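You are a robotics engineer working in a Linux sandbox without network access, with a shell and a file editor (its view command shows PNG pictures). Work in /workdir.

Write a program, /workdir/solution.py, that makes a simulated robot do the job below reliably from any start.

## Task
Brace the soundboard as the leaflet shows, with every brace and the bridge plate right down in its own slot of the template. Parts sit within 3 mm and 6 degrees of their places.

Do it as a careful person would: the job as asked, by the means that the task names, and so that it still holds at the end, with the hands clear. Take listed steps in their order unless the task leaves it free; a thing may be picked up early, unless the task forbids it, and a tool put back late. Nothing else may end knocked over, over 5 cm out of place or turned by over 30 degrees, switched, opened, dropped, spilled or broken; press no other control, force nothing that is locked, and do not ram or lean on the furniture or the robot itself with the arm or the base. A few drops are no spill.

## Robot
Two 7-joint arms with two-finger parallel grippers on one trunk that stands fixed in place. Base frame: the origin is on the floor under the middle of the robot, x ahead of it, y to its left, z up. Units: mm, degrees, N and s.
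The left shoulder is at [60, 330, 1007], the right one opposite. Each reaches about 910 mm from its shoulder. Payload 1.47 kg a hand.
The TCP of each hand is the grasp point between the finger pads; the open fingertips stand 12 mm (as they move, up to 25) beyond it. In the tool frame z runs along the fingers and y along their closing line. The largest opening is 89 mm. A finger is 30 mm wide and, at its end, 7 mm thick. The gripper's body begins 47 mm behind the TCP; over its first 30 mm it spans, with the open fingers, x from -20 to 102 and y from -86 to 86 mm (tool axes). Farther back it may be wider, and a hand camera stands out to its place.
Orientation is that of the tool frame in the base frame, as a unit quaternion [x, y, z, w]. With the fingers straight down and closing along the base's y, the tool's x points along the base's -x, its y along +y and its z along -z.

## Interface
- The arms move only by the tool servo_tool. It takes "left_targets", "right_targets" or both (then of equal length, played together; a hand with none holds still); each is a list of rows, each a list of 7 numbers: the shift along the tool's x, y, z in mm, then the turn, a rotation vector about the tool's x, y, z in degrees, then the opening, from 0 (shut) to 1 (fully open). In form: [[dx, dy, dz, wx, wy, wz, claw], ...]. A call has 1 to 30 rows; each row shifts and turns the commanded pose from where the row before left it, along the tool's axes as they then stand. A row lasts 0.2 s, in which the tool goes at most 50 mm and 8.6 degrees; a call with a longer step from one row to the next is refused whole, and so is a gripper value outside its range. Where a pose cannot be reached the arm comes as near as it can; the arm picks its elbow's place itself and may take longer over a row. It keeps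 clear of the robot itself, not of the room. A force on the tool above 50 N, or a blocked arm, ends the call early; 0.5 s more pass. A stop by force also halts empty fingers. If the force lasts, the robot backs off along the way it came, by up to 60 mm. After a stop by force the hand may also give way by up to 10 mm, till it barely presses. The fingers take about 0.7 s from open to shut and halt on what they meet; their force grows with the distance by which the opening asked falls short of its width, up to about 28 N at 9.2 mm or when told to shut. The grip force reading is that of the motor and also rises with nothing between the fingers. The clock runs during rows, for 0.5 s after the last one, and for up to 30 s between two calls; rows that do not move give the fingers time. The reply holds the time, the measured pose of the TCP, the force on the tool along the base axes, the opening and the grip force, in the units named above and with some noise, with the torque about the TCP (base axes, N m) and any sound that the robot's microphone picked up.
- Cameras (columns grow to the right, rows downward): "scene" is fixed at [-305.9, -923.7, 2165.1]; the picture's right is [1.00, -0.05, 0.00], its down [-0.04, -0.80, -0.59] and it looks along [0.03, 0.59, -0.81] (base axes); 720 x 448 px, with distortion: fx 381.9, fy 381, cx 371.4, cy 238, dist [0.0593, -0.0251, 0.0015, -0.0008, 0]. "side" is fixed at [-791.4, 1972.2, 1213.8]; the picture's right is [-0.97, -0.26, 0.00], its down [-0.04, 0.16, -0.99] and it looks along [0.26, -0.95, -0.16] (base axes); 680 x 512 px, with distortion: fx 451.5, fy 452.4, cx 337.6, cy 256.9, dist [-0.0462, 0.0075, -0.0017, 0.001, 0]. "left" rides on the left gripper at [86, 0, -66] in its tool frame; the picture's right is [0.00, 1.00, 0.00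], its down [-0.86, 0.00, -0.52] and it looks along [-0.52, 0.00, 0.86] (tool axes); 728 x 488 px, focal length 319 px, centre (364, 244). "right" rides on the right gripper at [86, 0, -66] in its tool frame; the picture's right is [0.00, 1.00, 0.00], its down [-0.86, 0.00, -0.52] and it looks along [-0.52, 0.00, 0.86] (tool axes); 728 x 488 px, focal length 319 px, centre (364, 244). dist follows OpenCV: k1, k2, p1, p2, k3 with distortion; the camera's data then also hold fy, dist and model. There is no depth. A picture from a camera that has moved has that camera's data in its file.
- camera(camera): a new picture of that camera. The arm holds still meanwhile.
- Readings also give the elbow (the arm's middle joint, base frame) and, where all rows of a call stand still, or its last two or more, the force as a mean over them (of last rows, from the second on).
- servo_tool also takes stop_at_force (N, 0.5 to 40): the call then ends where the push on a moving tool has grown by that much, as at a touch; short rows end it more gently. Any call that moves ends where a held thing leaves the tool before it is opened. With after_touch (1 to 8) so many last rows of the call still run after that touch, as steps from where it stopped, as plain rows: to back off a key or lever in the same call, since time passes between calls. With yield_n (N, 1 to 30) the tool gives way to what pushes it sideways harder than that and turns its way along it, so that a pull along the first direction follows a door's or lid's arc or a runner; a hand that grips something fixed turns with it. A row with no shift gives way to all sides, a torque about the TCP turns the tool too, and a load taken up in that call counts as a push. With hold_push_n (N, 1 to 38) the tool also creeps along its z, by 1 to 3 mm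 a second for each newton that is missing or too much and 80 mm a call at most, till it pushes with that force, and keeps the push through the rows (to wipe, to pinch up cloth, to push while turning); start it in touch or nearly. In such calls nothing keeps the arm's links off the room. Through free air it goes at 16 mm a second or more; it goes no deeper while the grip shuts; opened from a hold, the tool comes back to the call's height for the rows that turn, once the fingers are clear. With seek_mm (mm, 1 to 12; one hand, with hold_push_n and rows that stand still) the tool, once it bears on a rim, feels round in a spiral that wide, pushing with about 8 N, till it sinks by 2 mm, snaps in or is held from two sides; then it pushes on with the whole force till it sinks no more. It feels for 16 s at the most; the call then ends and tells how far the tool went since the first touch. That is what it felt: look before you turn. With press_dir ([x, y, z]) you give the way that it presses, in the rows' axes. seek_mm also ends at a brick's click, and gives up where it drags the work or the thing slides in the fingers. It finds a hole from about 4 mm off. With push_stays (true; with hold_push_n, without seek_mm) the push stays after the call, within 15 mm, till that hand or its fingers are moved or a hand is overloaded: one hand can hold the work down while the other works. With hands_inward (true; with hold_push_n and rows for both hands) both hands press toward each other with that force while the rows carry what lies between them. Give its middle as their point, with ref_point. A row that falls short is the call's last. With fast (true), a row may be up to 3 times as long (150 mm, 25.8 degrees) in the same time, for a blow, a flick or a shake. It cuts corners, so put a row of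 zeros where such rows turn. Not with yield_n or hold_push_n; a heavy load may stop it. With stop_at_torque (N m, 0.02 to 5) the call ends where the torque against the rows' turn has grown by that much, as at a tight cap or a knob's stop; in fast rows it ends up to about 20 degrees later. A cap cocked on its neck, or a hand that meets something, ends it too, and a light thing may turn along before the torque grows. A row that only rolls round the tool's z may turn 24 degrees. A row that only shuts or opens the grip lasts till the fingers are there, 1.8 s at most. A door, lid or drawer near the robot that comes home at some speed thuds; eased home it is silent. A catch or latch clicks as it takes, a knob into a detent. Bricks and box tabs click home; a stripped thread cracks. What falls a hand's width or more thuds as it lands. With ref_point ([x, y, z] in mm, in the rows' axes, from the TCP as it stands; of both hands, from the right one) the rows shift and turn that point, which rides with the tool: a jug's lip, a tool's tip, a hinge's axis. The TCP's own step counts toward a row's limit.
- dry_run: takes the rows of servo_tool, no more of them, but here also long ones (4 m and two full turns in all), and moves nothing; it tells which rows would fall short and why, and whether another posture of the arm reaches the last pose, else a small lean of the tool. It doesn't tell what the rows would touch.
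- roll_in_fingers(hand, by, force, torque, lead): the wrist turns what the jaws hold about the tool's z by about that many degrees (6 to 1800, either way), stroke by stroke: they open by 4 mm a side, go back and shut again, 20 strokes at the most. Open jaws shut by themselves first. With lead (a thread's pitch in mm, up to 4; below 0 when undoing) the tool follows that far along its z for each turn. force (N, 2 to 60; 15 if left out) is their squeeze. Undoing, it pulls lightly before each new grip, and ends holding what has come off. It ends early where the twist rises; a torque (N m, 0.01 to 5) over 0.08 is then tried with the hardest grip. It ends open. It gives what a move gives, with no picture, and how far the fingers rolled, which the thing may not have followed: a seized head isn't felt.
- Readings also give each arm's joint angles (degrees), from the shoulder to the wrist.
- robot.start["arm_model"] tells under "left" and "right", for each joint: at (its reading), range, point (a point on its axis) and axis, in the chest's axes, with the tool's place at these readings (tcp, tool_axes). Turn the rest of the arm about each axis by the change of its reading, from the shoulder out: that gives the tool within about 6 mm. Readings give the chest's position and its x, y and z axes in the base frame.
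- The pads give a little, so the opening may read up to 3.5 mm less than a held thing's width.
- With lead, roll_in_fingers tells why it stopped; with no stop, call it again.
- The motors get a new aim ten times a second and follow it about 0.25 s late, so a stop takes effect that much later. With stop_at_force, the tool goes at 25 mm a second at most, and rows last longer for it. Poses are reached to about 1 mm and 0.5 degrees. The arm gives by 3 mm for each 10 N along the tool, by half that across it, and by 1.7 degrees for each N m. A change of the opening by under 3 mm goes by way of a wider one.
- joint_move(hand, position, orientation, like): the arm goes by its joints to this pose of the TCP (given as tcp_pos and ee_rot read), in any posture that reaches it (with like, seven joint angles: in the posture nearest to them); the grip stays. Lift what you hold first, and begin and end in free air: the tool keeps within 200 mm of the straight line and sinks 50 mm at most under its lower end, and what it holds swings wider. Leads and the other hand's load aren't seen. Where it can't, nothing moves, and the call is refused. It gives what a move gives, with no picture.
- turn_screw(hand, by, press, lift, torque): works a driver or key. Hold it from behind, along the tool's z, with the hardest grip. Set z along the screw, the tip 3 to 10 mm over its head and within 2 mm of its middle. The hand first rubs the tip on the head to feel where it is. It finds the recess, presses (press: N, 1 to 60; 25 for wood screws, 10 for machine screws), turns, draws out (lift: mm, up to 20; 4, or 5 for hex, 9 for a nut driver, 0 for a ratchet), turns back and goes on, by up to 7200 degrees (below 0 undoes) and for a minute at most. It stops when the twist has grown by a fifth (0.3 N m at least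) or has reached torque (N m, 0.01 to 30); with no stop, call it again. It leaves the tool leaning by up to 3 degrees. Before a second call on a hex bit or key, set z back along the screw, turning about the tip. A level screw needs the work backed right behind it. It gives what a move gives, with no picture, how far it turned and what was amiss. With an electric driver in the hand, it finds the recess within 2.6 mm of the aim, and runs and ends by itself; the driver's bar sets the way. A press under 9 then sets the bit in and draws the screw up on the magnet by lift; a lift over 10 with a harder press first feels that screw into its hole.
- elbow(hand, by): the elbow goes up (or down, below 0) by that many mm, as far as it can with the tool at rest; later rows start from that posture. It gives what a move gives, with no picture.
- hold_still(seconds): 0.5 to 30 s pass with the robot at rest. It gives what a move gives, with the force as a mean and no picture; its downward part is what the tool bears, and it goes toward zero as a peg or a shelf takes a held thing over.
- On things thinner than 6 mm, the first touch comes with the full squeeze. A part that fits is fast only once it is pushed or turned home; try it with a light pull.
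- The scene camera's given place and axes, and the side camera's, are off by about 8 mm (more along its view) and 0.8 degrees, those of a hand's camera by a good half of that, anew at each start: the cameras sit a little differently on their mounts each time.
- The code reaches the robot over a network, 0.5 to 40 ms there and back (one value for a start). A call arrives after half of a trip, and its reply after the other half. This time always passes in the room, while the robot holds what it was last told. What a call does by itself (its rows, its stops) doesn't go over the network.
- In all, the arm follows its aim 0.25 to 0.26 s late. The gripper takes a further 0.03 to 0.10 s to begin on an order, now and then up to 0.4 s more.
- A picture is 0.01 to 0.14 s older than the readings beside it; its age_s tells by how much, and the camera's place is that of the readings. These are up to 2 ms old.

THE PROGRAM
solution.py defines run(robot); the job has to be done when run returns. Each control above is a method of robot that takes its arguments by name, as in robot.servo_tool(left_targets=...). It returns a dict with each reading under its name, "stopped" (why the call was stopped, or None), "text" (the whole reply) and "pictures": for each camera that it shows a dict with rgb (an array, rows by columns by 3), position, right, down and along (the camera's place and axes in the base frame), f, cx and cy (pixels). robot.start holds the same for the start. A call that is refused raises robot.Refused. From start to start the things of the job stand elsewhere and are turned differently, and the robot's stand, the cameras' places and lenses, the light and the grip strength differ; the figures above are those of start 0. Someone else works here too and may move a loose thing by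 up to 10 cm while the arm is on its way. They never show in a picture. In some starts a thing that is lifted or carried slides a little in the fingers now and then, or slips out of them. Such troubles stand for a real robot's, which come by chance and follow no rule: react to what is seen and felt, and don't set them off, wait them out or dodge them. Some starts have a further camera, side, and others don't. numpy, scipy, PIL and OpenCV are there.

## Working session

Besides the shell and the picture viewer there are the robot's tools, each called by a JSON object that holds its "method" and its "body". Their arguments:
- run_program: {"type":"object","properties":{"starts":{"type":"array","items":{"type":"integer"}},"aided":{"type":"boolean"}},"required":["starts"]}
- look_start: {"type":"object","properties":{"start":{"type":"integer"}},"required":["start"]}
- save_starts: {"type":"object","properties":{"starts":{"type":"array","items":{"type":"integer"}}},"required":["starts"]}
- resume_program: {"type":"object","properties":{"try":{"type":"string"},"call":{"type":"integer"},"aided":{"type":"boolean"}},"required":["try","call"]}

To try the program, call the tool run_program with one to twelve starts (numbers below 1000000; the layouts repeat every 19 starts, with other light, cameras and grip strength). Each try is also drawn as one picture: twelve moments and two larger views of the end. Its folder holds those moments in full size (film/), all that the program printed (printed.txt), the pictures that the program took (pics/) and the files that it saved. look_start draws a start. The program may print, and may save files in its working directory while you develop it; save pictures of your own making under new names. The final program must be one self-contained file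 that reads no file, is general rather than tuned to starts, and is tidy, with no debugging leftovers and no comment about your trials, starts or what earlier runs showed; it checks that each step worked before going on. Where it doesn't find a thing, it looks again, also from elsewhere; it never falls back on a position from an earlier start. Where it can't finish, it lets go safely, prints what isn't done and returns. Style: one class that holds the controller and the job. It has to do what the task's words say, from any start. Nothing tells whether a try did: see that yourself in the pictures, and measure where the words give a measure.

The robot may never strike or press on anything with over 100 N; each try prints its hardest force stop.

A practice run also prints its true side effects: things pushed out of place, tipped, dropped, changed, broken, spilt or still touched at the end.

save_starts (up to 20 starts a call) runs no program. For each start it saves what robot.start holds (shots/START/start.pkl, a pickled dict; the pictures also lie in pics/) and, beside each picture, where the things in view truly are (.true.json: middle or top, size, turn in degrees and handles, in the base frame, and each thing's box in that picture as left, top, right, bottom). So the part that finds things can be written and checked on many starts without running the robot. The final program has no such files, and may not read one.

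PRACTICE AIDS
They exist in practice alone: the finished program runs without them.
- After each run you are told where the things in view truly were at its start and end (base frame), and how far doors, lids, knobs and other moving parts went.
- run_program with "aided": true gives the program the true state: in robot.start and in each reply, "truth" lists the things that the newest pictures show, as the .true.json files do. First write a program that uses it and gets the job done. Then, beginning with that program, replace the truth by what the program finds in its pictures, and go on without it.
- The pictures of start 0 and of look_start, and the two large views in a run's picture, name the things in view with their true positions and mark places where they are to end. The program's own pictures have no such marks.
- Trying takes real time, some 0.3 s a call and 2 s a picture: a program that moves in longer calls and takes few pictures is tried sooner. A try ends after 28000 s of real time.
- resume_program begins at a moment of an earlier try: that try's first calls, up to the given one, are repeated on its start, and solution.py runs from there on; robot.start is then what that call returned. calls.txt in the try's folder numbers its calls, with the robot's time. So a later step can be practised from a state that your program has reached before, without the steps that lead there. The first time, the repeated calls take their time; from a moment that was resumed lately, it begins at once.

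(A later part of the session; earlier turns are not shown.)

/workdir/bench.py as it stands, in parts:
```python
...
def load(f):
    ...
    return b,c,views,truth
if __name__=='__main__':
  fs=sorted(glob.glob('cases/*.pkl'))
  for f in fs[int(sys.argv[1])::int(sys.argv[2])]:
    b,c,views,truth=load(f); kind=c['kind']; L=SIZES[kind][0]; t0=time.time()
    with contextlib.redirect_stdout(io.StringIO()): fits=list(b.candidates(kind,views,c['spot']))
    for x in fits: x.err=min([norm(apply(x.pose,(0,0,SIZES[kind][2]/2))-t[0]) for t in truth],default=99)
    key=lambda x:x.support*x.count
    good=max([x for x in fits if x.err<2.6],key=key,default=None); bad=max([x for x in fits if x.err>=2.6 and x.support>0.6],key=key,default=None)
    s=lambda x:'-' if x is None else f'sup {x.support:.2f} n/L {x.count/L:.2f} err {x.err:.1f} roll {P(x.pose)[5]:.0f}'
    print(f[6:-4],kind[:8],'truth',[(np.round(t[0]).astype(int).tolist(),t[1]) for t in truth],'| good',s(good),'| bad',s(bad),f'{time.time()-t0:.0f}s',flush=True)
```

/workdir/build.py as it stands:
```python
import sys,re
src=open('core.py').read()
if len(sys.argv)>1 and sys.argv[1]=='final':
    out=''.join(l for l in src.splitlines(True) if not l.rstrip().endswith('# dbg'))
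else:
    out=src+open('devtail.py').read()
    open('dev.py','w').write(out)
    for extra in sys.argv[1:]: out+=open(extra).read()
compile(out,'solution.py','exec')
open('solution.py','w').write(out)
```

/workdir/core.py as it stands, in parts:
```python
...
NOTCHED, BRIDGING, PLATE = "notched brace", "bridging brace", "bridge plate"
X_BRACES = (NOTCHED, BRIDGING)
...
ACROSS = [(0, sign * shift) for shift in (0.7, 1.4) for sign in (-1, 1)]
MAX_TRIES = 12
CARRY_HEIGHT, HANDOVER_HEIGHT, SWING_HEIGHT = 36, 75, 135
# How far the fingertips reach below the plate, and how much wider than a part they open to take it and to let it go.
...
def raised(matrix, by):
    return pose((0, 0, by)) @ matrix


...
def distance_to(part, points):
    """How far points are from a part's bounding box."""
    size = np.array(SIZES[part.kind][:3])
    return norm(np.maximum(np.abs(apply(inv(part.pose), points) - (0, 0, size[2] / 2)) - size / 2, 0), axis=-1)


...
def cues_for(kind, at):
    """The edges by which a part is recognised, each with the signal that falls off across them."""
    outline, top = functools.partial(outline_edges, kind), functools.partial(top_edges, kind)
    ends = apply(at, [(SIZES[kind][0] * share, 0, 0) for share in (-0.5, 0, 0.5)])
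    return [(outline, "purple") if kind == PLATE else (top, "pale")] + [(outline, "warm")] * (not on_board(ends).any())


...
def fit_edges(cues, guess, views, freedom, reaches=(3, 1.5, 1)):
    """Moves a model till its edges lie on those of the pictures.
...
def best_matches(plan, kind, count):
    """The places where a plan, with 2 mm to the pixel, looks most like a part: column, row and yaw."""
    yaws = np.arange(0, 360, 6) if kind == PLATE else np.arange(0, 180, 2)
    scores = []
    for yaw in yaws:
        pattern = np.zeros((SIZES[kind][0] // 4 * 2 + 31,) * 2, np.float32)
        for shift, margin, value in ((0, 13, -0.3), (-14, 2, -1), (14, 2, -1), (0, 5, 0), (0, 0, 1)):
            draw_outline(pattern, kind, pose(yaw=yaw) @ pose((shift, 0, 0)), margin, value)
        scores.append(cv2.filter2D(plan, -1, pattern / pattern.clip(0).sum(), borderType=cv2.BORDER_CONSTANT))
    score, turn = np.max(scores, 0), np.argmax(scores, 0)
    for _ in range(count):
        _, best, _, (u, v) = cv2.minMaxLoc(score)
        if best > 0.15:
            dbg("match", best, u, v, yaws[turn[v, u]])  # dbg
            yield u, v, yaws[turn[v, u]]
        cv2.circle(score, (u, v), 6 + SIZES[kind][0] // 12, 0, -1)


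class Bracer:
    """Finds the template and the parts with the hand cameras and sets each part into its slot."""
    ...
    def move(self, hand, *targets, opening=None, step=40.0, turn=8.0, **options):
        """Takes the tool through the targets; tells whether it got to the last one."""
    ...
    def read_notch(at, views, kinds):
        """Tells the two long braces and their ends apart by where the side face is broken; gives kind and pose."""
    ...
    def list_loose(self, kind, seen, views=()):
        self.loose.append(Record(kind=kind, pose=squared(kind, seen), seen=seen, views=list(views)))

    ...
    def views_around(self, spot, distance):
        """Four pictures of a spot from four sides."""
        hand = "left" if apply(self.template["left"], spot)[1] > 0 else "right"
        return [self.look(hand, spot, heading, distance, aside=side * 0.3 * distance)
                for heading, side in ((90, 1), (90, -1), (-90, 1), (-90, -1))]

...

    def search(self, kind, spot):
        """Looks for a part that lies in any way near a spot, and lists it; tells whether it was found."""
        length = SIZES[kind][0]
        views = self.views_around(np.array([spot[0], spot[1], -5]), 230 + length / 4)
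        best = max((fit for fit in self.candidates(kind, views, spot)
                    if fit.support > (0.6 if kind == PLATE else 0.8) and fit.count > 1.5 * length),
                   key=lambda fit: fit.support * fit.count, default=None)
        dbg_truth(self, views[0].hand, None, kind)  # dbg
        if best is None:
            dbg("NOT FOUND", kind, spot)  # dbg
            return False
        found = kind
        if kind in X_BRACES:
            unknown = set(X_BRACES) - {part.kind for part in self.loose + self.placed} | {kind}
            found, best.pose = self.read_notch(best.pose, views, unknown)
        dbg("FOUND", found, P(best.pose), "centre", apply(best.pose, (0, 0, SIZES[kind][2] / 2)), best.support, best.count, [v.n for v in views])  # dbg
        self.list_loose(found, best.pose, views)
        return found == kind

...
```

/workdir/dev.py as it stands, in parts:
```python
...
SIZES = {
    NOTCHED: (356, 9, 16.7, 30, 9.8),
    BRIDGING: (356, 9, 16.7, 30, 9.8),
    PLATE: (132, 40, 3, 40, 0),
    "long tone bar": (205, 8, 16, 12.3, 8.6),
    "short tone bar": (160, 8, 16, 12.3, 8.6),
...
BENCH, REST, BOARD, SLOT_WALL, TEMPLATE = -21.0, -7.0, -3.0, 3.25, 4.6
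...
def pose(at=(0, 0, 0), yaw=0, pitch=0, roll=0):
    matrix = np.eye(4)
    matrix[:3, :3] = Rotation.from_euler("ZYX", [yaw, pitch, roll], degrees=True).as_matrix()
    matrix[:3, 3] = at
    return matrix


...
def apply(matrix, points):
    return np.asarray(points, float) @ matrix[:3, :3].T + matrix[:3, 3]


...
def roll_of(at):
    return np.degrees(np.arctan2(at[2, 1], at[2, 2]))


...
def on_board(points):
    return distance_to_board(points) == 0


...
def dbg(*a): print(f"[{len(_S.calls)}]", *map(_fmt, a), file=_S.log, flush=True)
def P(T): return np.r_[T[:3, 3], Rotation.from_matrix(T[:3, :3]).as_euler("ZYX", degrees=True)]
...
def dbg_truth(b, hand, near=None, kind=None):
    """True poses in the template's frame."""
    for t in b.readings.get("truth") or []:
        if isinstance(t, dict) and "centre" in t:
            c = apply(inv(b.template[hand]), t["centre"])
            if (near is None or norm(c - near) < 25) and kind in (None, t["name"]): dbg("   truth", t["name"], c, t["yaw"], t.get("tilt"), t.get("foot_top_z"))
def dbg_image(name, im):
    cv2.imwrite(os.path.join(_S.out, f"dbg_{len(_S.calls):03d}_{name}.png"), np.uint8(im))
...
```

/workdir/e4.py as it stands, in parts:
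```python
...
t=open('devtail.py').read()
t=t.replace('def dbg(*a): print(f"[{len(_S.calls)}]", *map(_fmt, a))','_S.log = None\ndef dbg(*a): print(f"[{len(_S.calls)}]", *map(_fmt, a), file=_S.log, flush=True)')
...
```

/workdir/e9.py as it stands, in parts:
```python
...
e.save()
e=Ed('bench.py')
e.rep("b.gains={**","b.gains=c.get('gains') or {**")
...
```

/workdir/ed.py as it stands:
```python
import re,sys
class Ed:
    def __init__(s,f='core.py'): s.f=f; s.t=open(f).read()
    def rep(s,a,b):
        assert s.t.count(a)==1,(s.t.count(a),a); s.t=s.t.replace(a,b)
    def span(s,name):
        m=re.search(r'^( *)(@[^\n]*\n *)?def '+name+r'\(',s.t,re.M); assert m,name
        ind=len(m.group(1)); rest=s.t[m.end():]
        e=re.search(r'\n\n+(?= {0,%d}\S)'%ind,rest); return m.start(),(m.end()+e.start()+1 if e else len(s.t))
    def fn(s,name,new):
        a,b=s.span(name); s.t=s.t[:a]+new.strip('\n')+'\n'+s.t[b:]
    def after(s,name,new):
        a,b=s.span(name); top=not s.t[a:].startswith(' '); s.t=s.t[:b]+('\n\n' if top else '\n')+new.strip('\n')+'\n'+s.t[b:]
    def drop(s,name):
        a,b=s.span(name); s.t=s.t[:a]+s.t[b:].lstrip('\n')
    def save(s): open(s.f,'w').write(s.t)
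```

```bash
cd /workdir; for i in $(seq 56); do pgrep -f "t16.py [01]" >/dev/null || break; sleep 10; done; ls fits | wc -l; cat > t17.py <<'E'
import glob,pickle,numpy as np,sys
from dev import *
for f in sorted(glob.glob('fits/*.pkl')):
    c=pickle.load(open(f,'rb')); kind=c['kind']; L,w,h=SIZES[kind][:3]; fits=[]
    for x in c['fits']:
        x=Record(**x); r=np.radians(roll_of(x.pose)); tall=abs(w*np.sin(r))+abs(h*np.cos(r)); mid=apply(x.pose,(0,0,h/2))
        if not x.taken and mid[2]-tall/2>(BOARD if on_board(mid) else BENCH)-3: fits.append(x)
    key=lambda x:x.support**2*x.count
    tilts=[t[1] for t in c['truth']]
    ok=lambda x:x.err<3.6 and min(abs(np.degrees(np.arccos(x.pose[2,2]))-t) for t in tilts)<25
    s=lambda x:'-' if x is None else f'#{x.rank} m{x.score:.2f} s{x.support:.2f} n{x.count/L:.1f} e{x.err:.1f} r{roll_of(x.pose):.0f} o{x.opt}'
    good=max([x for x in fits if ok(x)],key=key,default=None); near=max([x for x in fits if not ok(x) and x.err<15+L/8 and x.count>0.8*L],key=key,default=None)
    far=max([x for x in fits if x.err>=15+L/8 and x.count>1.2*L],key=lambda x:x.support,default=None)
    d=min([norm(t[0][:2]-np.array(c['spot'])[:2]) for t in c['truth']],default=-1)
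    print(f[5:-4].replace('_start',':'),kind[:5],f'd{d:.0f}',tilts,'|G',s(good),'|N',s(near),'|F',s(far))
E
python3 t17.py
```

```text
112
008:13_128 bridg d8 [0] |G #0 m0.88 s0.98 n3.1 e1.1 r3 o0 |N - |F -
008:15_114 bridg d1 [0] |G #0 m0.62 s0.97 n2.6 e0.7 r-0 o3 |N #0 m0.62 s0.88 n2.0 e1.5 r180 o0 |F #2 m0.49 s0.82 n1.7 e69.2 r179 o0
008:15_154 bridg d110 [0] |G #0 m0.66 s0.99 n2.5 e0.7 r-2 o0 |N #0 m0.66 s0.91 n1.9 e0.6 r177 o2 |F #2 m0.53 s0.85 n1.6 e70.1 r177 o0
008:2_400 notch d0 [0] |G #0 m0.68 s0.96 n2.6 e0.6 r0 o0 |N #1 m0.58 s0.98 n2.6 e53.9 r1 o0 |F #1 m0.58 s0.90 n2.0 e68.1 r-179 o0
008:2_412 bridg d1 [1] |G #0 m0.59 s0.94 n2.6 e1.0 r1 o1 |N #0 m0.59 s0.85 n1.9 e9.4 r180 o1 |F #1 m0.48 s0.79 n1.7 e66.9 r-180 o1
008:2_472 bridg d109 [0] |G #0 m0.62 s0.99 n2.5 e0.8 r0 o1 |N #0 m0.62 s0.92 n2.0 e1.0 r-179 o1 |F #2 m0.48 s0.85 n1.6 e69.5 r-179 o0
008:5_129 bridg d73 [0] |G #0 m0.85 s0.92 n2.8 e0.3 r0 o2 |N - |F -
008:5_148 bridg d1 [0] |G #0 m0.86 s0.98 n3.1 e0.7 r-1 o2 |N #4 m0.35 s0.27 n0.9 e25.4 r2 o0 |F -
008:5_167 bridg d0 [0] |G #0 m0.86 s0.99 n3.1 e0.8 r-1 o0 |N #4 m0.35 s0.31 n0.9 e25.7 r2 o0 |F -
009:10_118 bridg d6 [0] |G #0 m0.63 s1.00 n2.6 e1.2 r-1 o0 |N #0 m0.63 s0.93 n2.1 e5.6 r179 o0 |F #1 m0.56 s0.89 n1.7 e70.7 r179 o0
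009:10_174 bridg d4 [4] |G #0 m0.90 s0.99 n3.1 e0.5 r5 o0 |N - |F -
009:10_305 finge d16 [90] |G #0 m0.91 s1.00 n3.0 e0.4 r89 o3 |N #0 m0.91 s0.80 n1.8 e6.3 r47 o3 |F #1 m0.49 s0.65 n1.4 e153.3 r-39 o0
009:10_384 wide  d14 [8] |G #0 m0.76 s0.98 n2.7 e0.2 r3 o0 |N #0 m0.76 s0.89 n2.5 e0.5 r-177 o3 |F #1 m0.56 s0.72 n2.0 e47.5 r-177 o0
009:10_495 stub  d12 [90] |G #0 m0.76 s1.00 n3.2 e0.5 r91 o0 |N #0 m0.76 s0.60 n2.2 e3.0 r130 o1 |F #2 m0.58 s0.66 n1.5 e35.8 r39 o0
009:11_086 notch d6 [90] |G #0 m0.88 s0.96 n2.4 e0.4 r90 o1 |N #2 m0.68 s0.76 n1.9 e45.1 r-91 o0 |F #1 m0.69 s0.75 n1.8 e60.3 r90 o1
009:11_174 bridg d9 [0] |G #0 m0.85 s0.95 n3.0 e0.9 r0 o1 |N - |F -
009:11_207 bridg d18 [0] |G #0 m0.77 s0.85 n2.6 e0.8 r1 o1 |N - |F -
009:11_302 short d24 [90] |G #0 m0.85 s0.97 n2.7 e0.4 r-92 o0 |N #0 m0.85 s0.84 n2.3 e3.7 r88 o2 |F #2 m0.64 s0.67 n2.0 e47.5 r-39 o0
009:11_426 finge d7 [90] |G #0 m0.80 s0.99 n2.9 e0.7 r90 o3 |N #0 m0.80 s0.78 n2.0 e5.4 r50 o2 |F #2 m0.53 s0.72 n1.5 e46.8 r65 o1
009:11_475 finge d185 [90] |G #4 m0.46 s0.98 n1.7 e1.9 r89 o0 |N #4 m0.46 s0.81 n0.9 e3.5 r52 o2 |F #0 m0.65 s0.83 n1.2 e49.1 r143 o1
009:11_559 bridg d0 [0] |G - |N - |F -
009:11_571 wide  d17 [90] |G #0 m0.86 s0.99 n2.7 e0.6 r-90 o0 |N #0 m0.86 s0.83 n1.9 e1.4 r-50 o2 |F #3 m0.63 s0.75 n2.1 e44.9 r90 o1
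009:11_608 bridg d102 [0] |G - |N #0 m0.17 s0.29 n0.9 e16.0 r-24 o0 |F -
009:1_171 short d3 [0] |G #0 m0.81 s0.98 n2.7 e0.9 r1 o1 |N #0 m0.81 s0.90 n2.5 e1.9 r172 o0 |F #1 m0.55 s0.70 n2.0 e38.5 r172 o0
009:1_226 finge d11 [68] |G #0 m0.69 s0.99 n2.9 e0.9 r-70 o0 |N #0 m0.69 s0.67 n2.0 e1.2 r-108 o3 |F #3 m0.53 s0.60 n1.8 e27.2 r70 o0
009:1_261 finge d6 [68] |G #0 m0.68 s0.95 n2.8 e0.6 r-69 o3 |N #0 m0.68 s0.70 n2.2 e3.7 r-37 o3 |F #1 m0.62 s0.56 n1.7 e35.6 r-72 o0
009:6_086 notch d17 [0] |G #0 m0.66 s0.96 n2.6 e0.6 r1 o0 |N #0 m0.66 s0.85 n2.0 e1.6 r-180 o2 |F #2 m0.54 s0.76 n2.0 e59.5 r1 o0
009:6_142 bridg d20 [90] |G #0 m0.91 s0.90 n2.3 e1.1 r-94 o3 |N #1 m0.71 s0.72 n1.8 e55.4 r87 o1 |F #1 m0.71 s0.70 n1.7 e64.5 r87 o0
009:6_237 long  d18 [90] |G #0 m0.89 s0.98 n2.7 e1.1 r-90 o1 |N #0 m0.89 s0.84 n2.0 e5.2 r-48 o1 |F #2 m0.65 s0.70 n1.9 e44.5 r90 o0
009:6_288 short d1 [0] |G #0 m0.78 s0.97 n2.7 e0.6 r0 o0 |N #0 m0.78 s0.87 n2.4 e1.0 r-179 o0 |F #1 m0.54 s0.67 n1.9 e36.2 r-179 o0
009:6_373 finge d17 [93] |G #0 m0.84 s0.99 n2.9 e0.3 r94 o0 |N #0 m0.84 s0.69 n1.9 e1.2 r139 o2 |F #4 m0.44 s0.63 n1.7 e114.6 r85 o0
009:6_473 wide  d84 [0] |G #0 m0.79 s0.92 n2.6 e0.7 r1 o0 |N #0 m0.79 s0.85 n2.4 e0.6 r-179 o3 |F #1 m0.58 s0.68 n1.9 e49.1 r-178 o1
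009:7_143 bridg d2 [0] |G #0 m0.88 s1.00 n3.1 e0.7 r-1 o1 |N - |F -
009:7_229 short d23 [90] |G #0 m0.89 s0.98 n2.7 e0.6 r93 o1 |N #0 m0.89 s0.80 n1.9 e5.2 r-54 o2 |F #1 m0.65 s0.68 n2.0 e57.3 r-34 o0
009:7_318 finge d94 [90] |G #0 m0.89 s0.98 n2.9 e1.0 r-92 o1 |N #0 m0.89 s0.97 n2.2 e4.6 r-55 o3 |F #5 m0.52 s0.66 n1.9 e87.4 r174 o0
009:7_397 finge d26 [99] |G #0 m0.84 s0.84 n2.5 e0.7 r-99 o1 |N #0 m0.84 s0.68 n1.5 e0.8 r-43 o2 |F #7 m0.39 s0.53 n1.5 e168.7 r66 o1
009:7_438 finge d78 [99] |G #0 m0.83 s0.97 n2.9 e0.6 r-99 o0 |N #0 m0.83 s0.75 n1.9 e2.6 r-136 o0 |F #3 m0.47 s0.58 n1.2 e231.5 r-15 o0
009:7_542 stub  d5 [0] |G #0 m0.71 s0.94 n3.1 e0.8 r1 o0 |N #0 m0.71 s0.78 n2.4 e2.0 r-176 o2 |F #7 m0.39 s0.56 n1.3 e142.0 r48 o0
010:11_086 notch d7 [0] |G #0 m0.67 s0.97 n2.6 e0.8 r1 o1 |N #0 m0.67 s0.86 n2.0 e1.8 r-179 o1 |F #1 m0.54 s0.76 n1.7 e69.6 r-179 o0
010:11_149 bridg d4 [25] |G #0 m0.84 s0.97 n3.0 e0.1 r-25 o0 |N #1 m0.57 s0.28 n0.9 e31.2 r-7 o0 |F -
010:11_171 bridg d11 [0] |G #0 m0.87 s0.99 n3.1 e1.2 r-0 o0 |N - |F -
010:11_265 finge d103 [90] |G #0 m0.90 s0.99 n2.8 e0.9 r92 o1 |N #0 m0.90 s0.74 n2.2 e3.8 r53 o0 |F #1 m0.66 s0.72 n1.5 e149.8 r-66 o1
010:13_129 bridg d5 [8] |G #0 m0.90 s0.99 n3.1 e0.5 r-8 o0 |N - |F -
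010:14_128 bridg d2 [15] |G #0 m0.85 s0.94 n2.9 e1.7 r18 o0 |N - |F -
010:14_167 bridg d106 [15] |G #0 m0.86 s0.94 n2.8 e1.9 r17 o1 |N - |F -
012:1001_087 notch d1 [0] |G #0 m0.71 s0.79 n2.2 e0.8 r1 o0 |N #0 m0.71 s0.71 n1.6 e0.6 r-180 o0 |F #2 m0.55 s0.61 n1.4 e72.7 r180 o1
012:1001_126 notch d185 [0] |G - |N #1 m0.32 s0.69 n0.9 e32.7 r-2 o2 |F #0 m0.33 s0.61 n1.3 e141.5 r-175 o1
012:1001_138 notch d193 [0] |G #5 m0.27 s0.99 n1.3 e1.7 r0 o1 |N #5 m0.27 s0.83 n0.9 e3.0 r180 o0 |F -
012:1001_151 notch d506 [0] |G - |N - |F -
012:1001_164 notch d509 [0] |G - |N - |F #0 m0.58 s0.54 n1.4 e474.3 r-155 o1
012:1001_177 notch d192 [0] |G #4 m0.29 s0.94 n1.2 e1.8 r5 o2 |N #4 m0.29 s0.75 n0.9 e6.3 r-172 o2 |F -
012:1001_190 notch d200 [0] |G #4 m0.35 s0.97 n1.3 e3.0 r6 o0 |N #4 m0.35 s0.87 n1.1 e3.5 r-109 o0 |F -
012:1007_109 bridg d0 [0] |G #0 m0.87 s0.91 n2.5 e0.8 r-1 o2 |N #0 m0.87 s0.83 n1.9 e0.9 r180 o3 |F #2 m0.66 s0.73 n1.6 e62.9 r-180 o0
012:1007_221 finge d9 [90] |G #0 m0.92 s0.99 n2.9 e0.3 r-90 o0 |N #0 m0.92 s0.94 n2.2 e4.1 r-55 o1 |F #6 m0.37 s0.85 n1.3 e159.9 r77 o0
012:1007_304 wide  d3 [0] |G #0 m0.88 s0.97 n2.7 e1.2 r0 o0 |N #0 m0.88 s0.88 n2.5 e1.9 r-180 o1 |F #2 m0.68 s0.72 n2.0 e45.2 r-179 o0
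012:1007_347 stub  d6 [0] |G #1 m0.56 s0.99 n3.2 e0.8 r-1 o0 |N #1 m0.56 s0.77 n2.3 e7.1 r179 o3 |F #0 m0.68 s0.40 n1.3 e133.0 r148 o1
012:1009_152 long  d7 [90] |G #0 m0.81 s0.97 n2.7 e0.6 r-92 o1 |N #0 m0.81 s0.93 n2.0 e4.4 r-126 o3 |F #2 m0.67 s0.70 n1.8 e49.5 r49 o0
012:1009_173 long  d8 [90] |G #0 m0.81 s0.99 n2.8 e0.9 r-91 o0 |N #0 m0.81 s0.93 n2.0 e5.6 r-126 o0 |F #2 m0.72 s0.96 n2.0 e51.3 r51 o0
012:1009_275 finge d25 [90] |G #0 m0.84 s0.98 n2.9 e1.1 r90 o0 |N #0 m0.84 s0.79 n2.0 e4.6 r52 o0 |F #3 m0.61 s0.64 n1.9 e110.4 r-171 o1
012:1009_296 finge d12 [90] |G #0 m0.79 s1.00 n3.0 e0.6 r89 o1 |N #0 m0.79 s0.80 n1.9 e5.9 r47 o2 |F #3 m0.64 s0.66 n1.8 e144.8 r172 o0
012:1009_317 finge d7 [90] |G #0 m0.79 s1.00 n3.0 e0.7 r89 o0 |N #0 m0.79 s0.85 n2.0 e5.8 r49 o0 |F #1 m0.67 s0.66 n1.8 e146.1 r171 o1
012:1009_390 stub  d23 [90] |G #0 m0.77 s0.97 n3.1 e0.8 r-90 o3 |N #0 m0.77 s0.80 n2.0 e5.7 r-46 o0 |F #2 m0.64 s0.65 n1.6 e147.3 r-14 o0
012:1009_410 stub  d11 [90] |G #0 m0.76 s0.96 n3.1 e0.7 r-90 o0 |N #0 m0.76 s0.76 n2.1 e5.9 r-46 o1 |F #3 m0.62 s0.66 n1.8 e157.8 r42 o0
012:1011_086 notch d34 [100] |G #0 m0.93 s0.97 n2.4 e0.5 r-99 o3 |N #0 m0.93 s0.89 n2.2 e0.4 r-50 o2 |F #1 m0.73 s0.76 n1.9 e60.9 r81 o1
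012:1011_186 long  d8 [90] |G #0 m0.94 s0.97 n2.7 e0.4 r90 o0 |N #0 m0.94 s0.73 n2.0 e3.6 r53 o2 |F #3 m0.66 s0.70 n1.9 e42.4 r89 o0
012:1011_357 stub  d15 [93] |G #0 m0.82 s0.99 n3.2 e0.8 r94 o0 |N #0 m0.82 s0.65 n2.4 e2.7 r132 o0 |F -
012:1011_378 stub  d15 [90] |G #0 m0.79 s1.00 n3.2 e1.0 r91 o0 |N #0 m0.79 s0.64 n2.0 e4.2 r-88 o3 |F -
012:1011_448 stub  d18 [102, 90] |G #0 m0.83 s0.95 n3.0 e0.3 r-100 o0 |N #0 m0.83 s0.60 n2.2 e2.5 r-134 o2 |F #4 m0.48 s0.44 n1.2 e84.5 r138 o0
012:1011_468 stub  d7 [102, 90] |G #0 m0.85 s0.89 n2.8 e0.3 r-100 o1 |N #0 m0.85 s0.58 n2.1 e4.0 r-135 o1 |F #1 m0.65 s0.40 n1.2 e77.5 r-142 o0
012:1011_488 stub  d8 [102, 90] |G #0 m0.85 s0.96 n3.1 e0.4 r-100 o2 |N #0 m0.85 s0.59 n2.2 e2.2 r-135 o0 |F #4 m0.52 s0.44 n1.2 e99.4 r-140 o1
012:1016_087 notch d7 [0] |G #0 m0.65 s0.98 n2.7 e1.1 r-1 o2 |N #0 m0.65 s0.84 n2.0 e1.5 r178 o1 |F #3 m0.52 s0.74 n2.0 e62.5 r4 o1
012:1017_086 notch d22 [90] |G #0 m0.88 s0.93 n2.3 e1.3 r-95 o0 |N #0 m0.88 s0.72 n1.9 e2.9 r-46 o3 |F #2 m0.67 s0.71 n1.7 e70.3 r89 o0
012:1017_161 bridg d14 [11] |G #0 m0.87 s0.94 n2.9 e0.4 r13 o0 |N - |F #2 m0.54 s0.39 n1.2 e32.6 r8 o0
012:1017_183 bridg d23 [0] |G #0 m0.87 s0.93 n2.9 e1.7 r5 o0 |N - |F -
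012:1019_126 bridg d2 [0] |G #0 m0.88 s0.99 n3.1 e1.6 r0 o0 |N - |F -
012:14_140 bridg d5 [15] |G #0 m0.83 s0.92 n2.9 e1.2 r17 o1 |N - |F -
012:14_161 bridg d14 [20] |G #0 m0.84 s0.93 n2.9 e0.9 r19 o0 |N - |F -
012:14_182 bridg d13 [18] |G #0 m0.87 s0.91 n2.8 e1.3 r14 o3 |N - |F -
012:14_230 long  d6 [0] |G #0 m0.79 s0.90 n2.6 e0.8 r2 o0 |N #0 m0.79 s0.81 n2.3 e0.8 r-178 o2 |F #1 m0.57 s0.69 n2.0 e44.6 r-178 o0
012:14_273 short d36 [90] |G #0 m0.94 s0.92 n2.6 e1.1 r93 o1 |N #0 m0.94 s0.75 n2.2 e2.6 r49 o2 |F #3 m0.62 s0.64 n1.4 e37.0 r-54 o1
012:14_370 wide  d4 [0] |G #0 m0.80 s0.95 n2.7 e0.8 r-0 o3 |N #0 m0.80 s0.87 n2.4 e0.7 r180 o3 |F #2 m0.59 s0.68 n1.9 e45.2 r0 o0
012:14_414 stub  d9 [90] |G #0 m0.79 s0.99 n3.2 e0.7 r-90 o0 |N #0 m0.79 s0.66 n1.8 e5.6 r-48 o0 |F -
017:1011_086 notch d44 [80] |G #0 m0.91 s0.89 n2.3 e1.2 r83 o3 |N #0 m0.91 s0.92 n2.4 e0.9 r130 o0 |F #1 m0.72 s0.73 n1.8 e65.3 r-50 o0
017:1011_183 long  d1 [0] |G #1 m0.76 s0.96 n2.7 e0.9 r1 o1 |N #1 m0.76 s0.89 n2.5 e0.7 r-179 o0 |F #5 m0.53 s0.70 n2.0 e42.6 r-179 o1
017:1011_329 stub  d32 [93] |G #0 m0.86 s0.90 n2.9 e1.0 r-93 o0 |N #0 m0.86 s0.74 n2.2 e0.5 r-139 o2 |F #3 m0.39 s0.63 n1.4 e172.4 r-52 o0
017:1011_354 stub  d25 [90] |G #0 m0.90 s0.99 n3.2 e0.6 r89 o0 |N #0 m0.90 s0.53 n1.7 e5.0 r132 o1 |F -
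017:1011_407 stub  d2 [0] |G #0 m0.74 s0.97 n3.6 e0.3 r1 o0 |N #0 m0.74 s0.86 n3.2 e0.6 r-179 o0 |F #3 m0.32 s0.74 n1.4 e135.5 r-104 o0
017:1016_087 notch d2 [0] |G #0 m0.70 s0.97 n2.6 e0.7 r-1 o0 |N #0 m0.70 s0.85 n2.0 e2.1 r-178 o0 |F #1 m0.56 s0.74 n1.7 e68.0 r-178 o0
017:1016_132 bridg d48 [90] |G #0 m0.92 s0.79 n2.0 e0.6 r-91 o1 |N #0 m0.92 s0.71 n1.8 e3.6 r-52 o1 |F #1 m0.74 s0.59 n1.4 e62.5 r-52 o0
017:1016_173 bridg d291 [90] |G - |N - |F -
017:1016_185 bridg d293 [90] |G - |N - |F #0 m0.55 s0.93 n1.2 e345.4 r-131 o1
017:1016_198 bridg d91 [90] |G #0 m0.91 s0.94 n2.3 e0.9 r-93 o1 |N #2 m0.70 s0.74 n1.7 e56.5 r-93 o0 |F #2 m0.70 s0.74 n1.7 e60.6 r87 o0
017:1017_086 notch d8 [0] |G #0 m0.70 s0.97 n2.6 e1.3 r-2 o3 |N #0 m0.70 s0.83 n1.9 e3.0 r-179 o2 |F #2 m0.54 s0.73 n1.6 e69.8 r-179 o0
017:1017_271 notch d2 [62] |G #0 m0.85 s0.93 n1.3 e1.1 r66 o3 |N #0 m0.85 s0.82 n1.1 e0.7 r-121 o0 |F #2 m0.67 s0.71 n1.4 e63.0 r51 o0
017:1017_445 notch d2 [62] |G #0 m0.85 s0.97 n1.2 e1.3 r63 o0 |N #0 m0.85 s0.71 n1.8 e1.7 r-114 o1 |F #2 m0.67 s0.69 n1.4 e61.6 r49 o0
017:1017_601 long  d3 [0] |G #0 m0.69 s0.97 n2.7 e0.8 r0 o0 |N #0 m0.69 s0.88 n2.4 e0.9 r-179 o0 |F #1 m0.52 s0.73 n2.0 e42.1 r-179 o1
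017:1017_643 short d92 [90] |G #0 m0.87 s0.99 n2.6 e0.5 r-91 o0 |N #0 m0.87 s0.82 n2.0 e2.2 r-129 o3 |F #4 m0.62 s0.78 n1.8 e37.6 r-91 o0
017:1017_697 finge d123 [102] |G #2 m0.49 s0.95 n2.0 e0.3 r-102 o0 |N #2 m0.49 s0.88 n0.9 e1.7 r32 o3 |F #3 m0.49 s0.74 n1.8 e90.7 r89 o0
017:1017_801 stub  d15 [90] |G #0 m0.79 s0.99 n3.2 e0.8 r91 o0 |N #0 m0.79 s0.84 n2.1 e1.8 r50 o2 |F #7 m0.44 s0.60 n1.7 e39.2 r129 o1
017:1017_910 stub  d4 [0] |G #0 m0.63 s1.00 n3.4 e0.6 r-0 o0 |N #0 m0.63 s0.76 n2.8 e1.0 r180 o0 |F #6 m0.33 s0.86 n1.3 e118.8 r-175 o0
017:1019_125 bridg d3 [0] |G #0 m0.88 s1.00 n3.1 e1.5 r0 o0 |N - |F -
017:1019_142 bridg d3 [0] |G #0 m0.88 s0.97 n3.0 e1.6 r0 o2 |N - |F -
017:1019_190 long  d2 [0] |G #1 m0.61 s0.87 n2.4 e0.9 r0 o0 |N #1 m0.61 s0.81 n2.3 e0.9 r178 o0 |F #0 m0.75 s0.67 n1.8 e114.4 r39 o1
017:1019_253 finge d5 [0] |G #0 m0.66 s0.96 n2.9 e0.9 r-1 o0 |N #0 m0.66 s0.77 n2.2 e2.6 r-179 o3 |F #4 m0.55 s0.67 n2.0 e94.0 r171 o1
017:1019_295 finge d16 [61] |G #0 m0.88 s0.95 n2.0 e0.5 r64 o1 |N #0 m0.88 s0.69 n2.0 e2.0 r99 o0 |F #4 m0.52 s0.68 n1.4 e100.9 r63 o1
017:1019_334 finge d108 [61] |G #0 m0.49 s0.95 n1.0 e0.5 r63 o0 |N #0 m0.49 s0.77 n1.5 e3.2 r94 o0 |F #6 m0.36 s0.92 n1.3 e53.3 r-157 o1
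017:1019_346 finge d209 [61] |G - |N - |F #5 m0.43 s0.56 n1.4 e230.2 r-46 o1
017:1019_358 finge d225 [61] |G - |N - |F #3 m0.57 s0.66 n1.9 e172.5 r174 o1
017:1019_370 finge d287 [61] |G - |N - |F #5 m0.56 s0.64 n1.5 e159.5 r-178 o1
017:1019_383 finge d456 [61] |G - |N - |F #2 m0.68 s0.63 n2.0 e455.2 r-37 o1
017:1019_395 finge d490 [61] |G - |N - |F #7 m0.53 s0.60 n1.2 e381.1 r-46 o1
017:1019_408 finge d67 [61] |G #0 m0.90 s0.93 n1.9 e0.6 r63 o0 |N #0 m0.90 s0.56 n1.7 e0.8 r98 o1 |F #2 m0.67 s0.66 n2.0 e60.2 r-71 o0
```

```bash
cd /workdir; cat > t18.py <<'E'
import glob,pickle,numpy as np,sys
from dev import *
C=[(f,pickle.load(open(f,'rb'))) for f in sorted(glob.glob('fits/*.pkl'))]
for opts,prior in (((0,1),0.15),((0,1,2),0.15),((0,1,2),0.0),((0,2),0.15),((0,1,2,3),0.15)):
  res=collections.Counter(); notes=[]; qs=[]; nq=[]
  for f,c in C:
    kind=c['kind']; L,w,h=SIZES[kind][:3]; best=None; tilts=[t[1] for t in c['truth']]
    for rank in range(8):
        for x in c['fits']:
            if x['rank']!=rank or x['opt'] not in opts: continue
            x=Record(**x); r=np.radians(roll_of(x.pose)); tall=abs(w*np.sin(r))+abs(h*np.cos(r)); mid=apply(x.pose,(0,0,h/2))
            if x.taken or mid[2]-tall/2<=(BOARD if on_board(mid) else BENCH)-3: continue
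            x.q=x.score*x.support**2*x.count/L*(1-prior*abs(np.sin(2*r)))
            if best is None or x.q>best.q: best=x
        if best and best.q>1.2: break
    d=min([norm(t[0][:2]-np.array(c['spot'])[:2]) for t in c['truth']],default=999)
    ok=best is not None and best.err<3.6 and min(abs(np.degrees(np.arccos(best.pose[2,2]))-t) for t in tilts)<25
    (qs if ok else nq).append(round(best.q,2) if best else 0)
    if best is None or best.q<0.7:
        res['none']+=1
        if d<130: notes.append(('MISS',f[5:-4],int(d),best and round(best.q,2),ok))
    elif ok: res['ok']+=1
    else: res['wrong']+=1; notes.append(('WRONG',f[5:-4],round(best.q,2),round(best.err,1),round(roll_of(best.pose))))
  print(opts,prior,dict(res),'low true',[float(q) for q in sorted(qs)[:9]],'high false',[float(q) for q in sorted(nq)[-5:]]); [print('   ',*n) for n in notes]
E
python3 t18.py
```

```text
(0, 1) 0.15 {'ok': 95, 'none': 16, 'wrong': 1} low true [0.3, 0.35, 0.4, 0.76, 0.81, 0.81, 0.82, 0.95, 1.12] high false [0.42, 0.46, 0.47, 0.52, 0.89]
    MISS 009_start11_559 0 None False
    MISS 009_start11_608 102 0.01 False
    WRONG 012_start14_370 0.89 1.1 109
    MISS 017_start1019_334 107 0.42 False
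(0, 1, 2) 0.15 {'ok': 96, 'none': 16} low true [0.31, 0.35, 0.4, 0.76, 0.81, 0.81, 0.82, 0.95, 1.12] high false [0.38, 0.42, 0.46, 0.47, 0.52]
    MISS 009_start11_559 0 None False
    MISS 009_start11_608 102 0.01 False
    MISS 017_start1019_334 107 0.42 False
(0, 1, 2) 0.0 {'ok': 95, 'none': 16, 'wrong': 1} low true [0.31, 0.35, 0.42, 0.45, 0.76, 0.88, 0.9, 0.92, 0.96] high false [0.44, 0.48, 0.54, 0.61, 1.82]
    MISS 009_start11_559 0 None False
    MISS 009_start11_608 102 0.01 False
    WRONG 017_start1011_086 1.82 0.9 130
    MISS 017_start1019_334 107 0.45 True
(0, 2) 0.15 {'ok': 95, 'none': 17} low true [0.31, 0.34, 0.4, 0.65, 0.76, 0.81, 0.82, 0.95, 1.1] high false [0.3, 0.31, 0.38, 0.38, 0.42]
    MISS 009_start11_559 0 None False
    MISS 009_start11_608 102 0.01 False
    MISS 017_start1017_271 2 0.65 True
    MISS 017_start1019_334 107 0.42 False
(0, 1, 2, 3) 0.15 {'ok': 96, 'none': 16} low true [0.31, 0.35, 0.4, 0.76, 0.81, 0.82, 0.87, 0.95, 1.12] high false [0.38, 0.42, 0.46, 0.47, 0.52]
    MISS 009_start11_559 0 None False
    MISS 009_start11_608 102 0.01 False
    MISS 017_start1019_334 107 0.42 False
```

```bash
cd /workdir && cat > e13.py <<'E'
from ed import Ed
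e=Ed()
e.rep('''looks most like a part: column, row and yaw."""''','''looks most like a part: score, column, row and yaw."""''')
e.rep('''            yield u, v, yaws[turn[v, u]]
''','''            yield best, u, v, yaws[turn[v, u]]
''')
e.fn('candidates','''
    def candidates(self, kind, views, top):
        """Fits a part, in each way that it may lie, with its upper side near a pose; each fit gets a merit."""
        length, width, height = SIZES[kind][:3]
        for roll, (up, reach) in itertools.product((0,) if kind == PLATE else range(0, 360, 45), FIT_STARTS):
            half = np.abs(pose(roll=roll)[2, 1:3]) @ (width, height) / 2
            guess = raised(top, up - half) @ pose(roll=roll) @ pose((0, 0, -height / 2))
            fit = fit_edges(cues_for(kind, guess), guess, views, (5, 5, 5, 8, 4, 4), (reach, 3, 1.5, 1))
            axis = apply(fit.pose, [(length * share, 0, height / 2) for share in (0, -0.3, 0.3)])
            lowest = axis[0, 2] - np.abs(fit.pose[2, 1:3]) @ (width, height) / 2
            taken = any(np.median(distance_to(part, axis)) < 1.5 for part in self.loose + self.placed)
            if lowest > (BOARD if on_board(axis[0]) else BENCH) - 3 and not taken:
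                askew = abs(np.sin(np.radians(2 * roll_of(fit.pose))))
                yield fit.support ** 2 * fit.count / length * (1 - 0.15 * askew), fit.pose

    def locate(self, kind, views, spot):
        """The pose around a spot that the pictures' colours and edges bear out best for a part, or None."""
        length = SIZES[kind][0]
        xs, ys = (middle + np.arange(-150 - length / 2, 150 + length / 2, 2) for middle in spot[:2])
        heights = np.arange(BENCH + 3, 44, 2.5)
        matter = self.matter(kind, views, xs, ys, heights)
        dbg_image("search", matter.max(0) * 255)  # dbg
        layer, row, column = np.nonzero(matter > 0.3)
        points = np.c_[xs[column], ys[row], heights[layer]]
        best, found = 0.7, None
        for score, u, v, yaw in best_matches(cv2.GaussianBlur(matter.max(0), (0, 0), 1), kind, 8):
            along, across, height = apply(inv(pose((xs[u], ys[v], 0), yaw)), points).T
            member = (np.abs(along) < 0.45 * length) & (np.abs(across) < SIZES[kind][1] / 2 + 4)
            if member.sum() < 20 or best > 1.2:
                continue
            slope, middle = np.polyfit(along[member], height[member], 1)
            top = pose((xs[u], ys[v], middle), yaw, -np.degrees(np.arctan(slope)))
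            for merit, at in self.candidates(kind, views, top):
                dbg("   guess", score * merit, P(at))  # dbg
                if score * merit > best:
                    best, found = score * merit, at
        dbg("quality", best)  # dbg
        return found
''')
e.fn('search','''
    def search(self, kind, spot):
        """Looks for a part that lies in any way near a spot, and lists it; tells whether it was found."""
        views = self.views_around(np.array([spot[0], spot[1], -5]), 230 + SIZES[kind][0] / 4)
        found, at = kind, self.locate(kind, views, spot)
        dbg_truth(self, views[0].hand, None, kind)  # dbg
        if at is None:
            dbg("NOT FOUND", kind, spot)  # dbg
            return False
        if kind in X_BRACES:
            unknown = set(X_BRACES) - {part.kind for part in self.loose + self.placed} | {kind}
            found, at = self.read_notch(at, views, unknown)
        dbg("FOUND", found, P(at), "centre", apply(at, (0, 0, SIZES[kind][2] / 2)), [v.n for v in views])  # dbg
        self.list_loose(found, at, views)
        return found == kind
''')
e.rep('''with its upper side near a pose; each fit gets a merit."""''','''with its upper side near a pose; yields merits and poses."""''')
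e.rep('''MAX_TRIES = 12
''','''# A search starts its fits this far above the height that the colours suggest, and seeks edges this far around.
FIT_STARTS = [(-2, 6), (0.5, 3), (5, 4)]
MAX_TRIES = 12
''')
e.save()
s=open('bench.py').read()
s=s[:s.index("if __name__")]+'''if __name__=='__main__':
  fs=sorted(glob.glob('cases/*.pkl'))
  for f in fs[int(sys.argv[1])::int(sys.argv[2])]:
    b,c,views,truth=load(f); kind=c['kind']; L=SIZES[kind][0]; t0=time.time()
    with contextlib.redirect_stdout(io.StringIO()): at=b.locate(kind,views,c['spot'])
    d=min([norm(t[0][:2]-np.array(c['spot'])[:2]) for t in truth],default=999)
    if at is None: print(f[6:-4],'none','MISS'*int(d<130),f'{time.time()-t0:.0f}s',flush=True); continue
    err,tilt=min([(norm(apply(at,(0,0,SIZES[kind][2]/2))-t[0]),abs(np.degrees(np.arccos(at[2,2]))-t[1])) for t in truth],default=(99,99))
    print(f[6:-4],'ok' if err<3.6 and tilt<25 else 'WRONG',f'{err:.1f} {tilt:.0f} {time.time()-t0:.0f}s',flush=True)
'''
open('bench.py','w').write(s)
E
python3 e13.py && python3 build.py && (timeout 560 python3 bench.py 0 2 > b0.txt 2>&1 & timeout 560 python3 bench.py 1 2 > b1.txt 2>&1; wait); cat b0.txt b1.txt | awk '{print $2,$3=="MISS"}' | sort | uniq -c; grep "MISS\|WRONG\|Error" b0.txt b1.txt; tail -n 3 b0.txt b1.txt
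```

```text
      6 none 0
      2 none 1
     66 ok 0
b0.txt:009_start11_559 none MISS 3s
b0.txt:009_start11_608 none MISS 5s
==> b0.txt <==
012_start14_370 ok 0.8 0 14s
017_start1011_086 ok 1.2 3 20s
017_start1011_329 ok 1.0 0 6s

==> b1.txt <==
012_start1009_173 ok 0.9 1 14s
012_start1009_296 ok 0.6 1 6s
012_start1009_390 ok 0.8 0 8s
```

```bash
cd /workdir && cat > topple.py <<'E'


# ---------------- development only: tips the notched brace over to practise the repair ----------------
_press = Bracer.press
def _tipping_press(self, job, offset, entry):
    if job.part.kind == BRIDGING and not hasattr(self, "tipped") and abs(job.goal[2, 3]) < 1:
        self.tipped = True
        sign = 1 if int(self.robot.start["left_tcp_pos"][0] * 10) % 2 else -1
        self.move(job.hand, job.goal @ pose((0, 0, 11)) @ job.grip, step=1.2, stop_at_force=8)
        self.move(job.hand, job.goal @ pose((7 * sign, 0, 11)) @ job.grip, step=1.2, stop_at_force=8)
        self.move(job.hand, job.goal @ pose((7 * sign, 0, 22)) @ job.grip, step=3)
        dbg("DROPPED TIPPED"); dbg_truth(self, job.hand, None, NOTCHED)
    return _press(self, job, offset, entry)
Bracer.press = _tipping_press
E
python3 build.py topple.py
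```

```text
(no output)
```

{"method": "run_program", "body": {"starts": [1002,1003,1004,1005], "aided": true}}

```text
start 1002: the program ran to its end; ended at 634 s after 385 calls; force stops 0; side effects: none; picture: runs/019_start1002/film.png
truly, at the start (base frame, mm): notched brace middle [683.0, 233.0, 748.0], turned 0.0 degrees; bridging brace middle [670.0, -377.0, 748.0], turned 2.0 degrees; wide brace middle [624.0, 319.0, 748.0], turned 8.0 degrees; long tone bar middle [548.0, 468.0, 748.0], turned -35.0 degrees; short tone bar middle [539.0, 371.0, 748.0], turned -179.0 degrees; finger brace middle [534.0, -407.0, 748.0], turned -1.0 degrees; stub brace middle [634.0, -431.0, 748.0], turned 5.0 degrees; stub brace middle [732.0, -425.0, 748.0], turned -17.0 degrees; finger brace middle [475.0, -488.0, 748.0], turned -86.0 degrees; stub brace middle [557.0, -464.0, 748.0], turned 6.0 degrees; stub brace middle [709.0, -472.0, 748.0], turned -25.0 degrees; bridge plate middle [609.0, -533.0, 755.0], turned -81.0 degrees
truly, at the end (base frame, mm): notched brace middle [644.0, -54.0, 769.0], turned -45.0 degrees; bridging brace middle [697.0, -54.0, 769.0], turned -135.0 degrees; wide brace middle [670.0, -243.0, 769.0], turned 0.0 degrees; long tone bar middle [663.0, 67.0, 769.0], turned -22.0 degrees; short tone bar middle [714.0, 99.0, 769.0], turned 159.0 degrees; finger brace middle [761.0, -59.0, 769.0], turned -25.0 degrees; stub brace middle [606.0, -199.0, 769.0], turned 90.0 degrees; stub brace middle [734.0, -199.0, 769.0], turned -90.0 degrees; finger brace middle [580.0, -59.0, 769.0], turned -155.0 degrees; stub brace middle [544.0, -7.0, 769.0], turned 25.0 degrees; stub brace middle [796.0, -8.0, 769.0], turned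 -24.0 degrees; bridge plate middle [670.0, -17.0, 762.0], turned -90.0 degrees; plate rest middle [609.0, -533.0, 747.0], turned -81.0 degrees
All the parts are down in their slots.
cpu 53.283625471 calls 385

start 1003: the program ran to its end; ended at 753 s after 437 calls; force stops 0; side effects: none; picture: runs/019_start1003/film.png
truly, at the start (base frame, mm): notched brace middle [696.0, 215.0, 748.0], turned 177.0 degrees; bridging brace middle [643.0, -366.0, 748.0], turned -5.0 degrees; wide brace middle [573.0, 265.0, 748.0], turned -1.0 degrees; long tone bar middle [710.0, 365.0, 748.0], turned 158.0 degrees; short tone bar middle [574.0, 394.0, 748.0], turned 89.0 degrees; finger brace middle [515.0, -415.0, 748.0], turned 0.0 degrees; stub brace middle [617.0, -415.0, 748.0], turned 2.0 degrees; stub brace middle [772.0, -437.0, 748.0], turned 6.0 degrees; finger brace middle [520.0, -508.0, 748.0], turned 52.0 degrees; stub brace middle [634.0, -456.0, 748.0], turned 25.0 degrees; stub brace middle [765.0, -489.0, 748.0], turned -14.0 degrees; bridge plate middle [659.0, -572.0, 755.0], turned -63.0 degrees
truly, at the end (base frame, mm): notched brace middle [644.0, -54.0, 769.0], turned -45.0 degrees; bridging brace middle [697.0, -54.0, 769.0], turned -135.0 degrees; wide brace middle [670.0, -243.0, 769.0], turned 0.0 degrees; long tone bar middle [663.0, 68.0, 769.0], turned 159.0 degrees; short tone bar middle [714.0, 99.0, 769.0], turned 159.0 degrees; finger brace middle [579.0, -59.0, 769.0], turned 25.0 degrees; stub brace middle [734.0, -199.0, 769.0], turned 90.0 degrees; stub brace middle [606.0, -199.0, 769.0], turned 90.0 degrees; finger brace middle [761.0, -58.0, 769.0], turned -25.0 degrees; stub brace middle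 [544.0, -7.0, 769.0], turned 25.0 degrees; stub brace middle [796.0, -7.0, 769.0], turned -25.0 degrees; bridge plate middle [669.0, -17.0, 762.0], turned -90.0 degrees; plate rest middle [659.0, -572.0, 747.0], turned -62.0 degrees
All the parts are down in their slots.
cpu 68.755021698 calls 437

start 1004: the program ran to its end; ended at 597 s after 365 calls; force stops 0; side effects: none; picture: runs/019_start1004/film.png
truly, at the start (base frame, mm): notched brace middle [612.0, 332.0, 748.0], turned 3.0 degrees; bridging brace middle [611.0, -268.0, 748.0], turned -5.0 degrees; wide brace middle [535.0, 387.0, 748.0], turned 1.0 degrees; long tone bar middle [530.0, 420.0, 748.0], turned 0.0 degrees; short tone bar middle [623.0, 511.0, 748.0], turned 57.0 degrees; finger brace middle [461.0, -334.0, 748.0], turned 4.0 degrees; stub brace middle [566.0, -327.0, 748.0], turned -1.0 degrees; stub brace middle [670.0, -322.0, 748.0], turned -4.0 degrees; finger brace middle [465.0, -377.0, 748.0], turned 1.0 degrees; stub brace middle [570.0, -363.0, 748.0], turned 7.0 degrees; stub brace middle [664.0, -401.0, 748.0], turned 27.0 degrees; bridge plate middle [553.0, -423.0, 755.0], turned -91.0 degrees; plate rest middle [553.0, -423.0, 747.0], turned -91.0 degrees
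truly, at the end (base frame, mm): notched brace middle [594.0, 46.0, 769.0], turned -45.0 degrees; bridging brace middle [646.0, 46.0, 769.0], turned -135.0 degrees; wide brace middle [620.0, -143.0, 769.0], turned 0.0 degrees; long tone bar middle [613.0, 167.0, 769.0], turned -22.0 degrees; short tone bar middle [663.0, 199.0, 769.0], turned -21.0 degrees; finger brace middle [710.0, 41.0, 769.0], turned 155.0 degrees; stub brace middle [556.0, -99.0, 769.0], turned -90.0 degrees; stub brace middle [746.0, 92.0, 769.0], turned -25.0 degrees; finger brace middle [530.0, 42.0, 769.0], turned 25.0 degrees; stub brace middle [684.0, -99.0, 769.0], turned 90.0 degrees; stub brace middle [494.0, 93.0, 769.0], turned 25.0 degrees; bridge plate middle [620.0, 83.0, 762.0], turned -90.0 degrees; plate rest middle [553.0, -423.0, 747.0], turned -91.0 degrees; clamp bar middle [770.0, -790.0, 748.0], turned -90.0 degrees
All the parts are down in their slots.
cpu 56.017292873 calls 365

start 1005: the program ran to its end; ended at 569 s after 355 calls; force stops 0; side effects: none; picture: runs/019_start1005/film.png
truly, at the start (base frame, mm): notched brace middle [621.0, 176.0, 748.0], turned 5.0 degrees; bridging brace middle [645.0, -406.0, 748.0], turned 0.0 degrees; wide brace middle [656.0, 245.0, 748.0], turned -7.0 degrees; long tone bar middle [619.0, 405.0, 748.0], turned 15.0 degrees; short tone bar middle [534.0, 320.0, 748.0], turned 4.0 degrees; finger brace middle [529.0, -434.0, 748.0], turned 3.0 degrees; stub brace middle [552.0, -484.0, 748.0], turned 6.0 degrees; stub brace middle [682.0, -467.0, 748.0], turned 25.0 degrees; finger brace middle [467.0, -536.0, 748.0], turned -117.0 degrees; stub brace middle [480.0, -473.0, 748.0], turned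 -4.0 degrees; stub brace middle [672.0, -514.0, 748.0], turned -21.0 degrees; bridge plate middle [624.0, -594.0, 755.0], turned -96.0 degrees; plate rest middle [624.0, -594.0, 747.0], turned -96.0 degrees
truly, at the end (base frame, mm): notched brace middle [593.0, -104.0, 769.0], turned -45.0 degrees; bridging brace middle [646.0, -104.0, 769.0], turned -135.0 degrees; wide brace middle [620.0, -293.0, 769.0], turned 0.0 degrees; long tone bar middle [613.0, 17.0, 769.0], turned -22.0 degrees; short tone bar middle [663.0, 49.0, 769.0], turned -21.0 degrees; finger brace middle [711.0, -108.0, 769.0], turned -25.0 degrees; stub brace middle [684.0, -248.0, 769.0], turned 90.0 degrees; stub brace middle [495.0, -58.0, 769.0], turned 25.0 degrees; finger brace middle [530.0, -109.0, 769.0], turned -155.0 degrees; stub brace middle [556.0, -249.0, 769.0], turned -90.0 degrees; stub brace middle [746.0, -57.0, 769.0], turned -25.0 degrees; bridge plate middle [620.0, -67.0, 762.0], turned -90.0 degrees; plate rest middle [624.0, -594.0, 747.0], turned -96.0 degrees
All the parts are down in their slots.
cpu 45.610695944999996 calls 355
```

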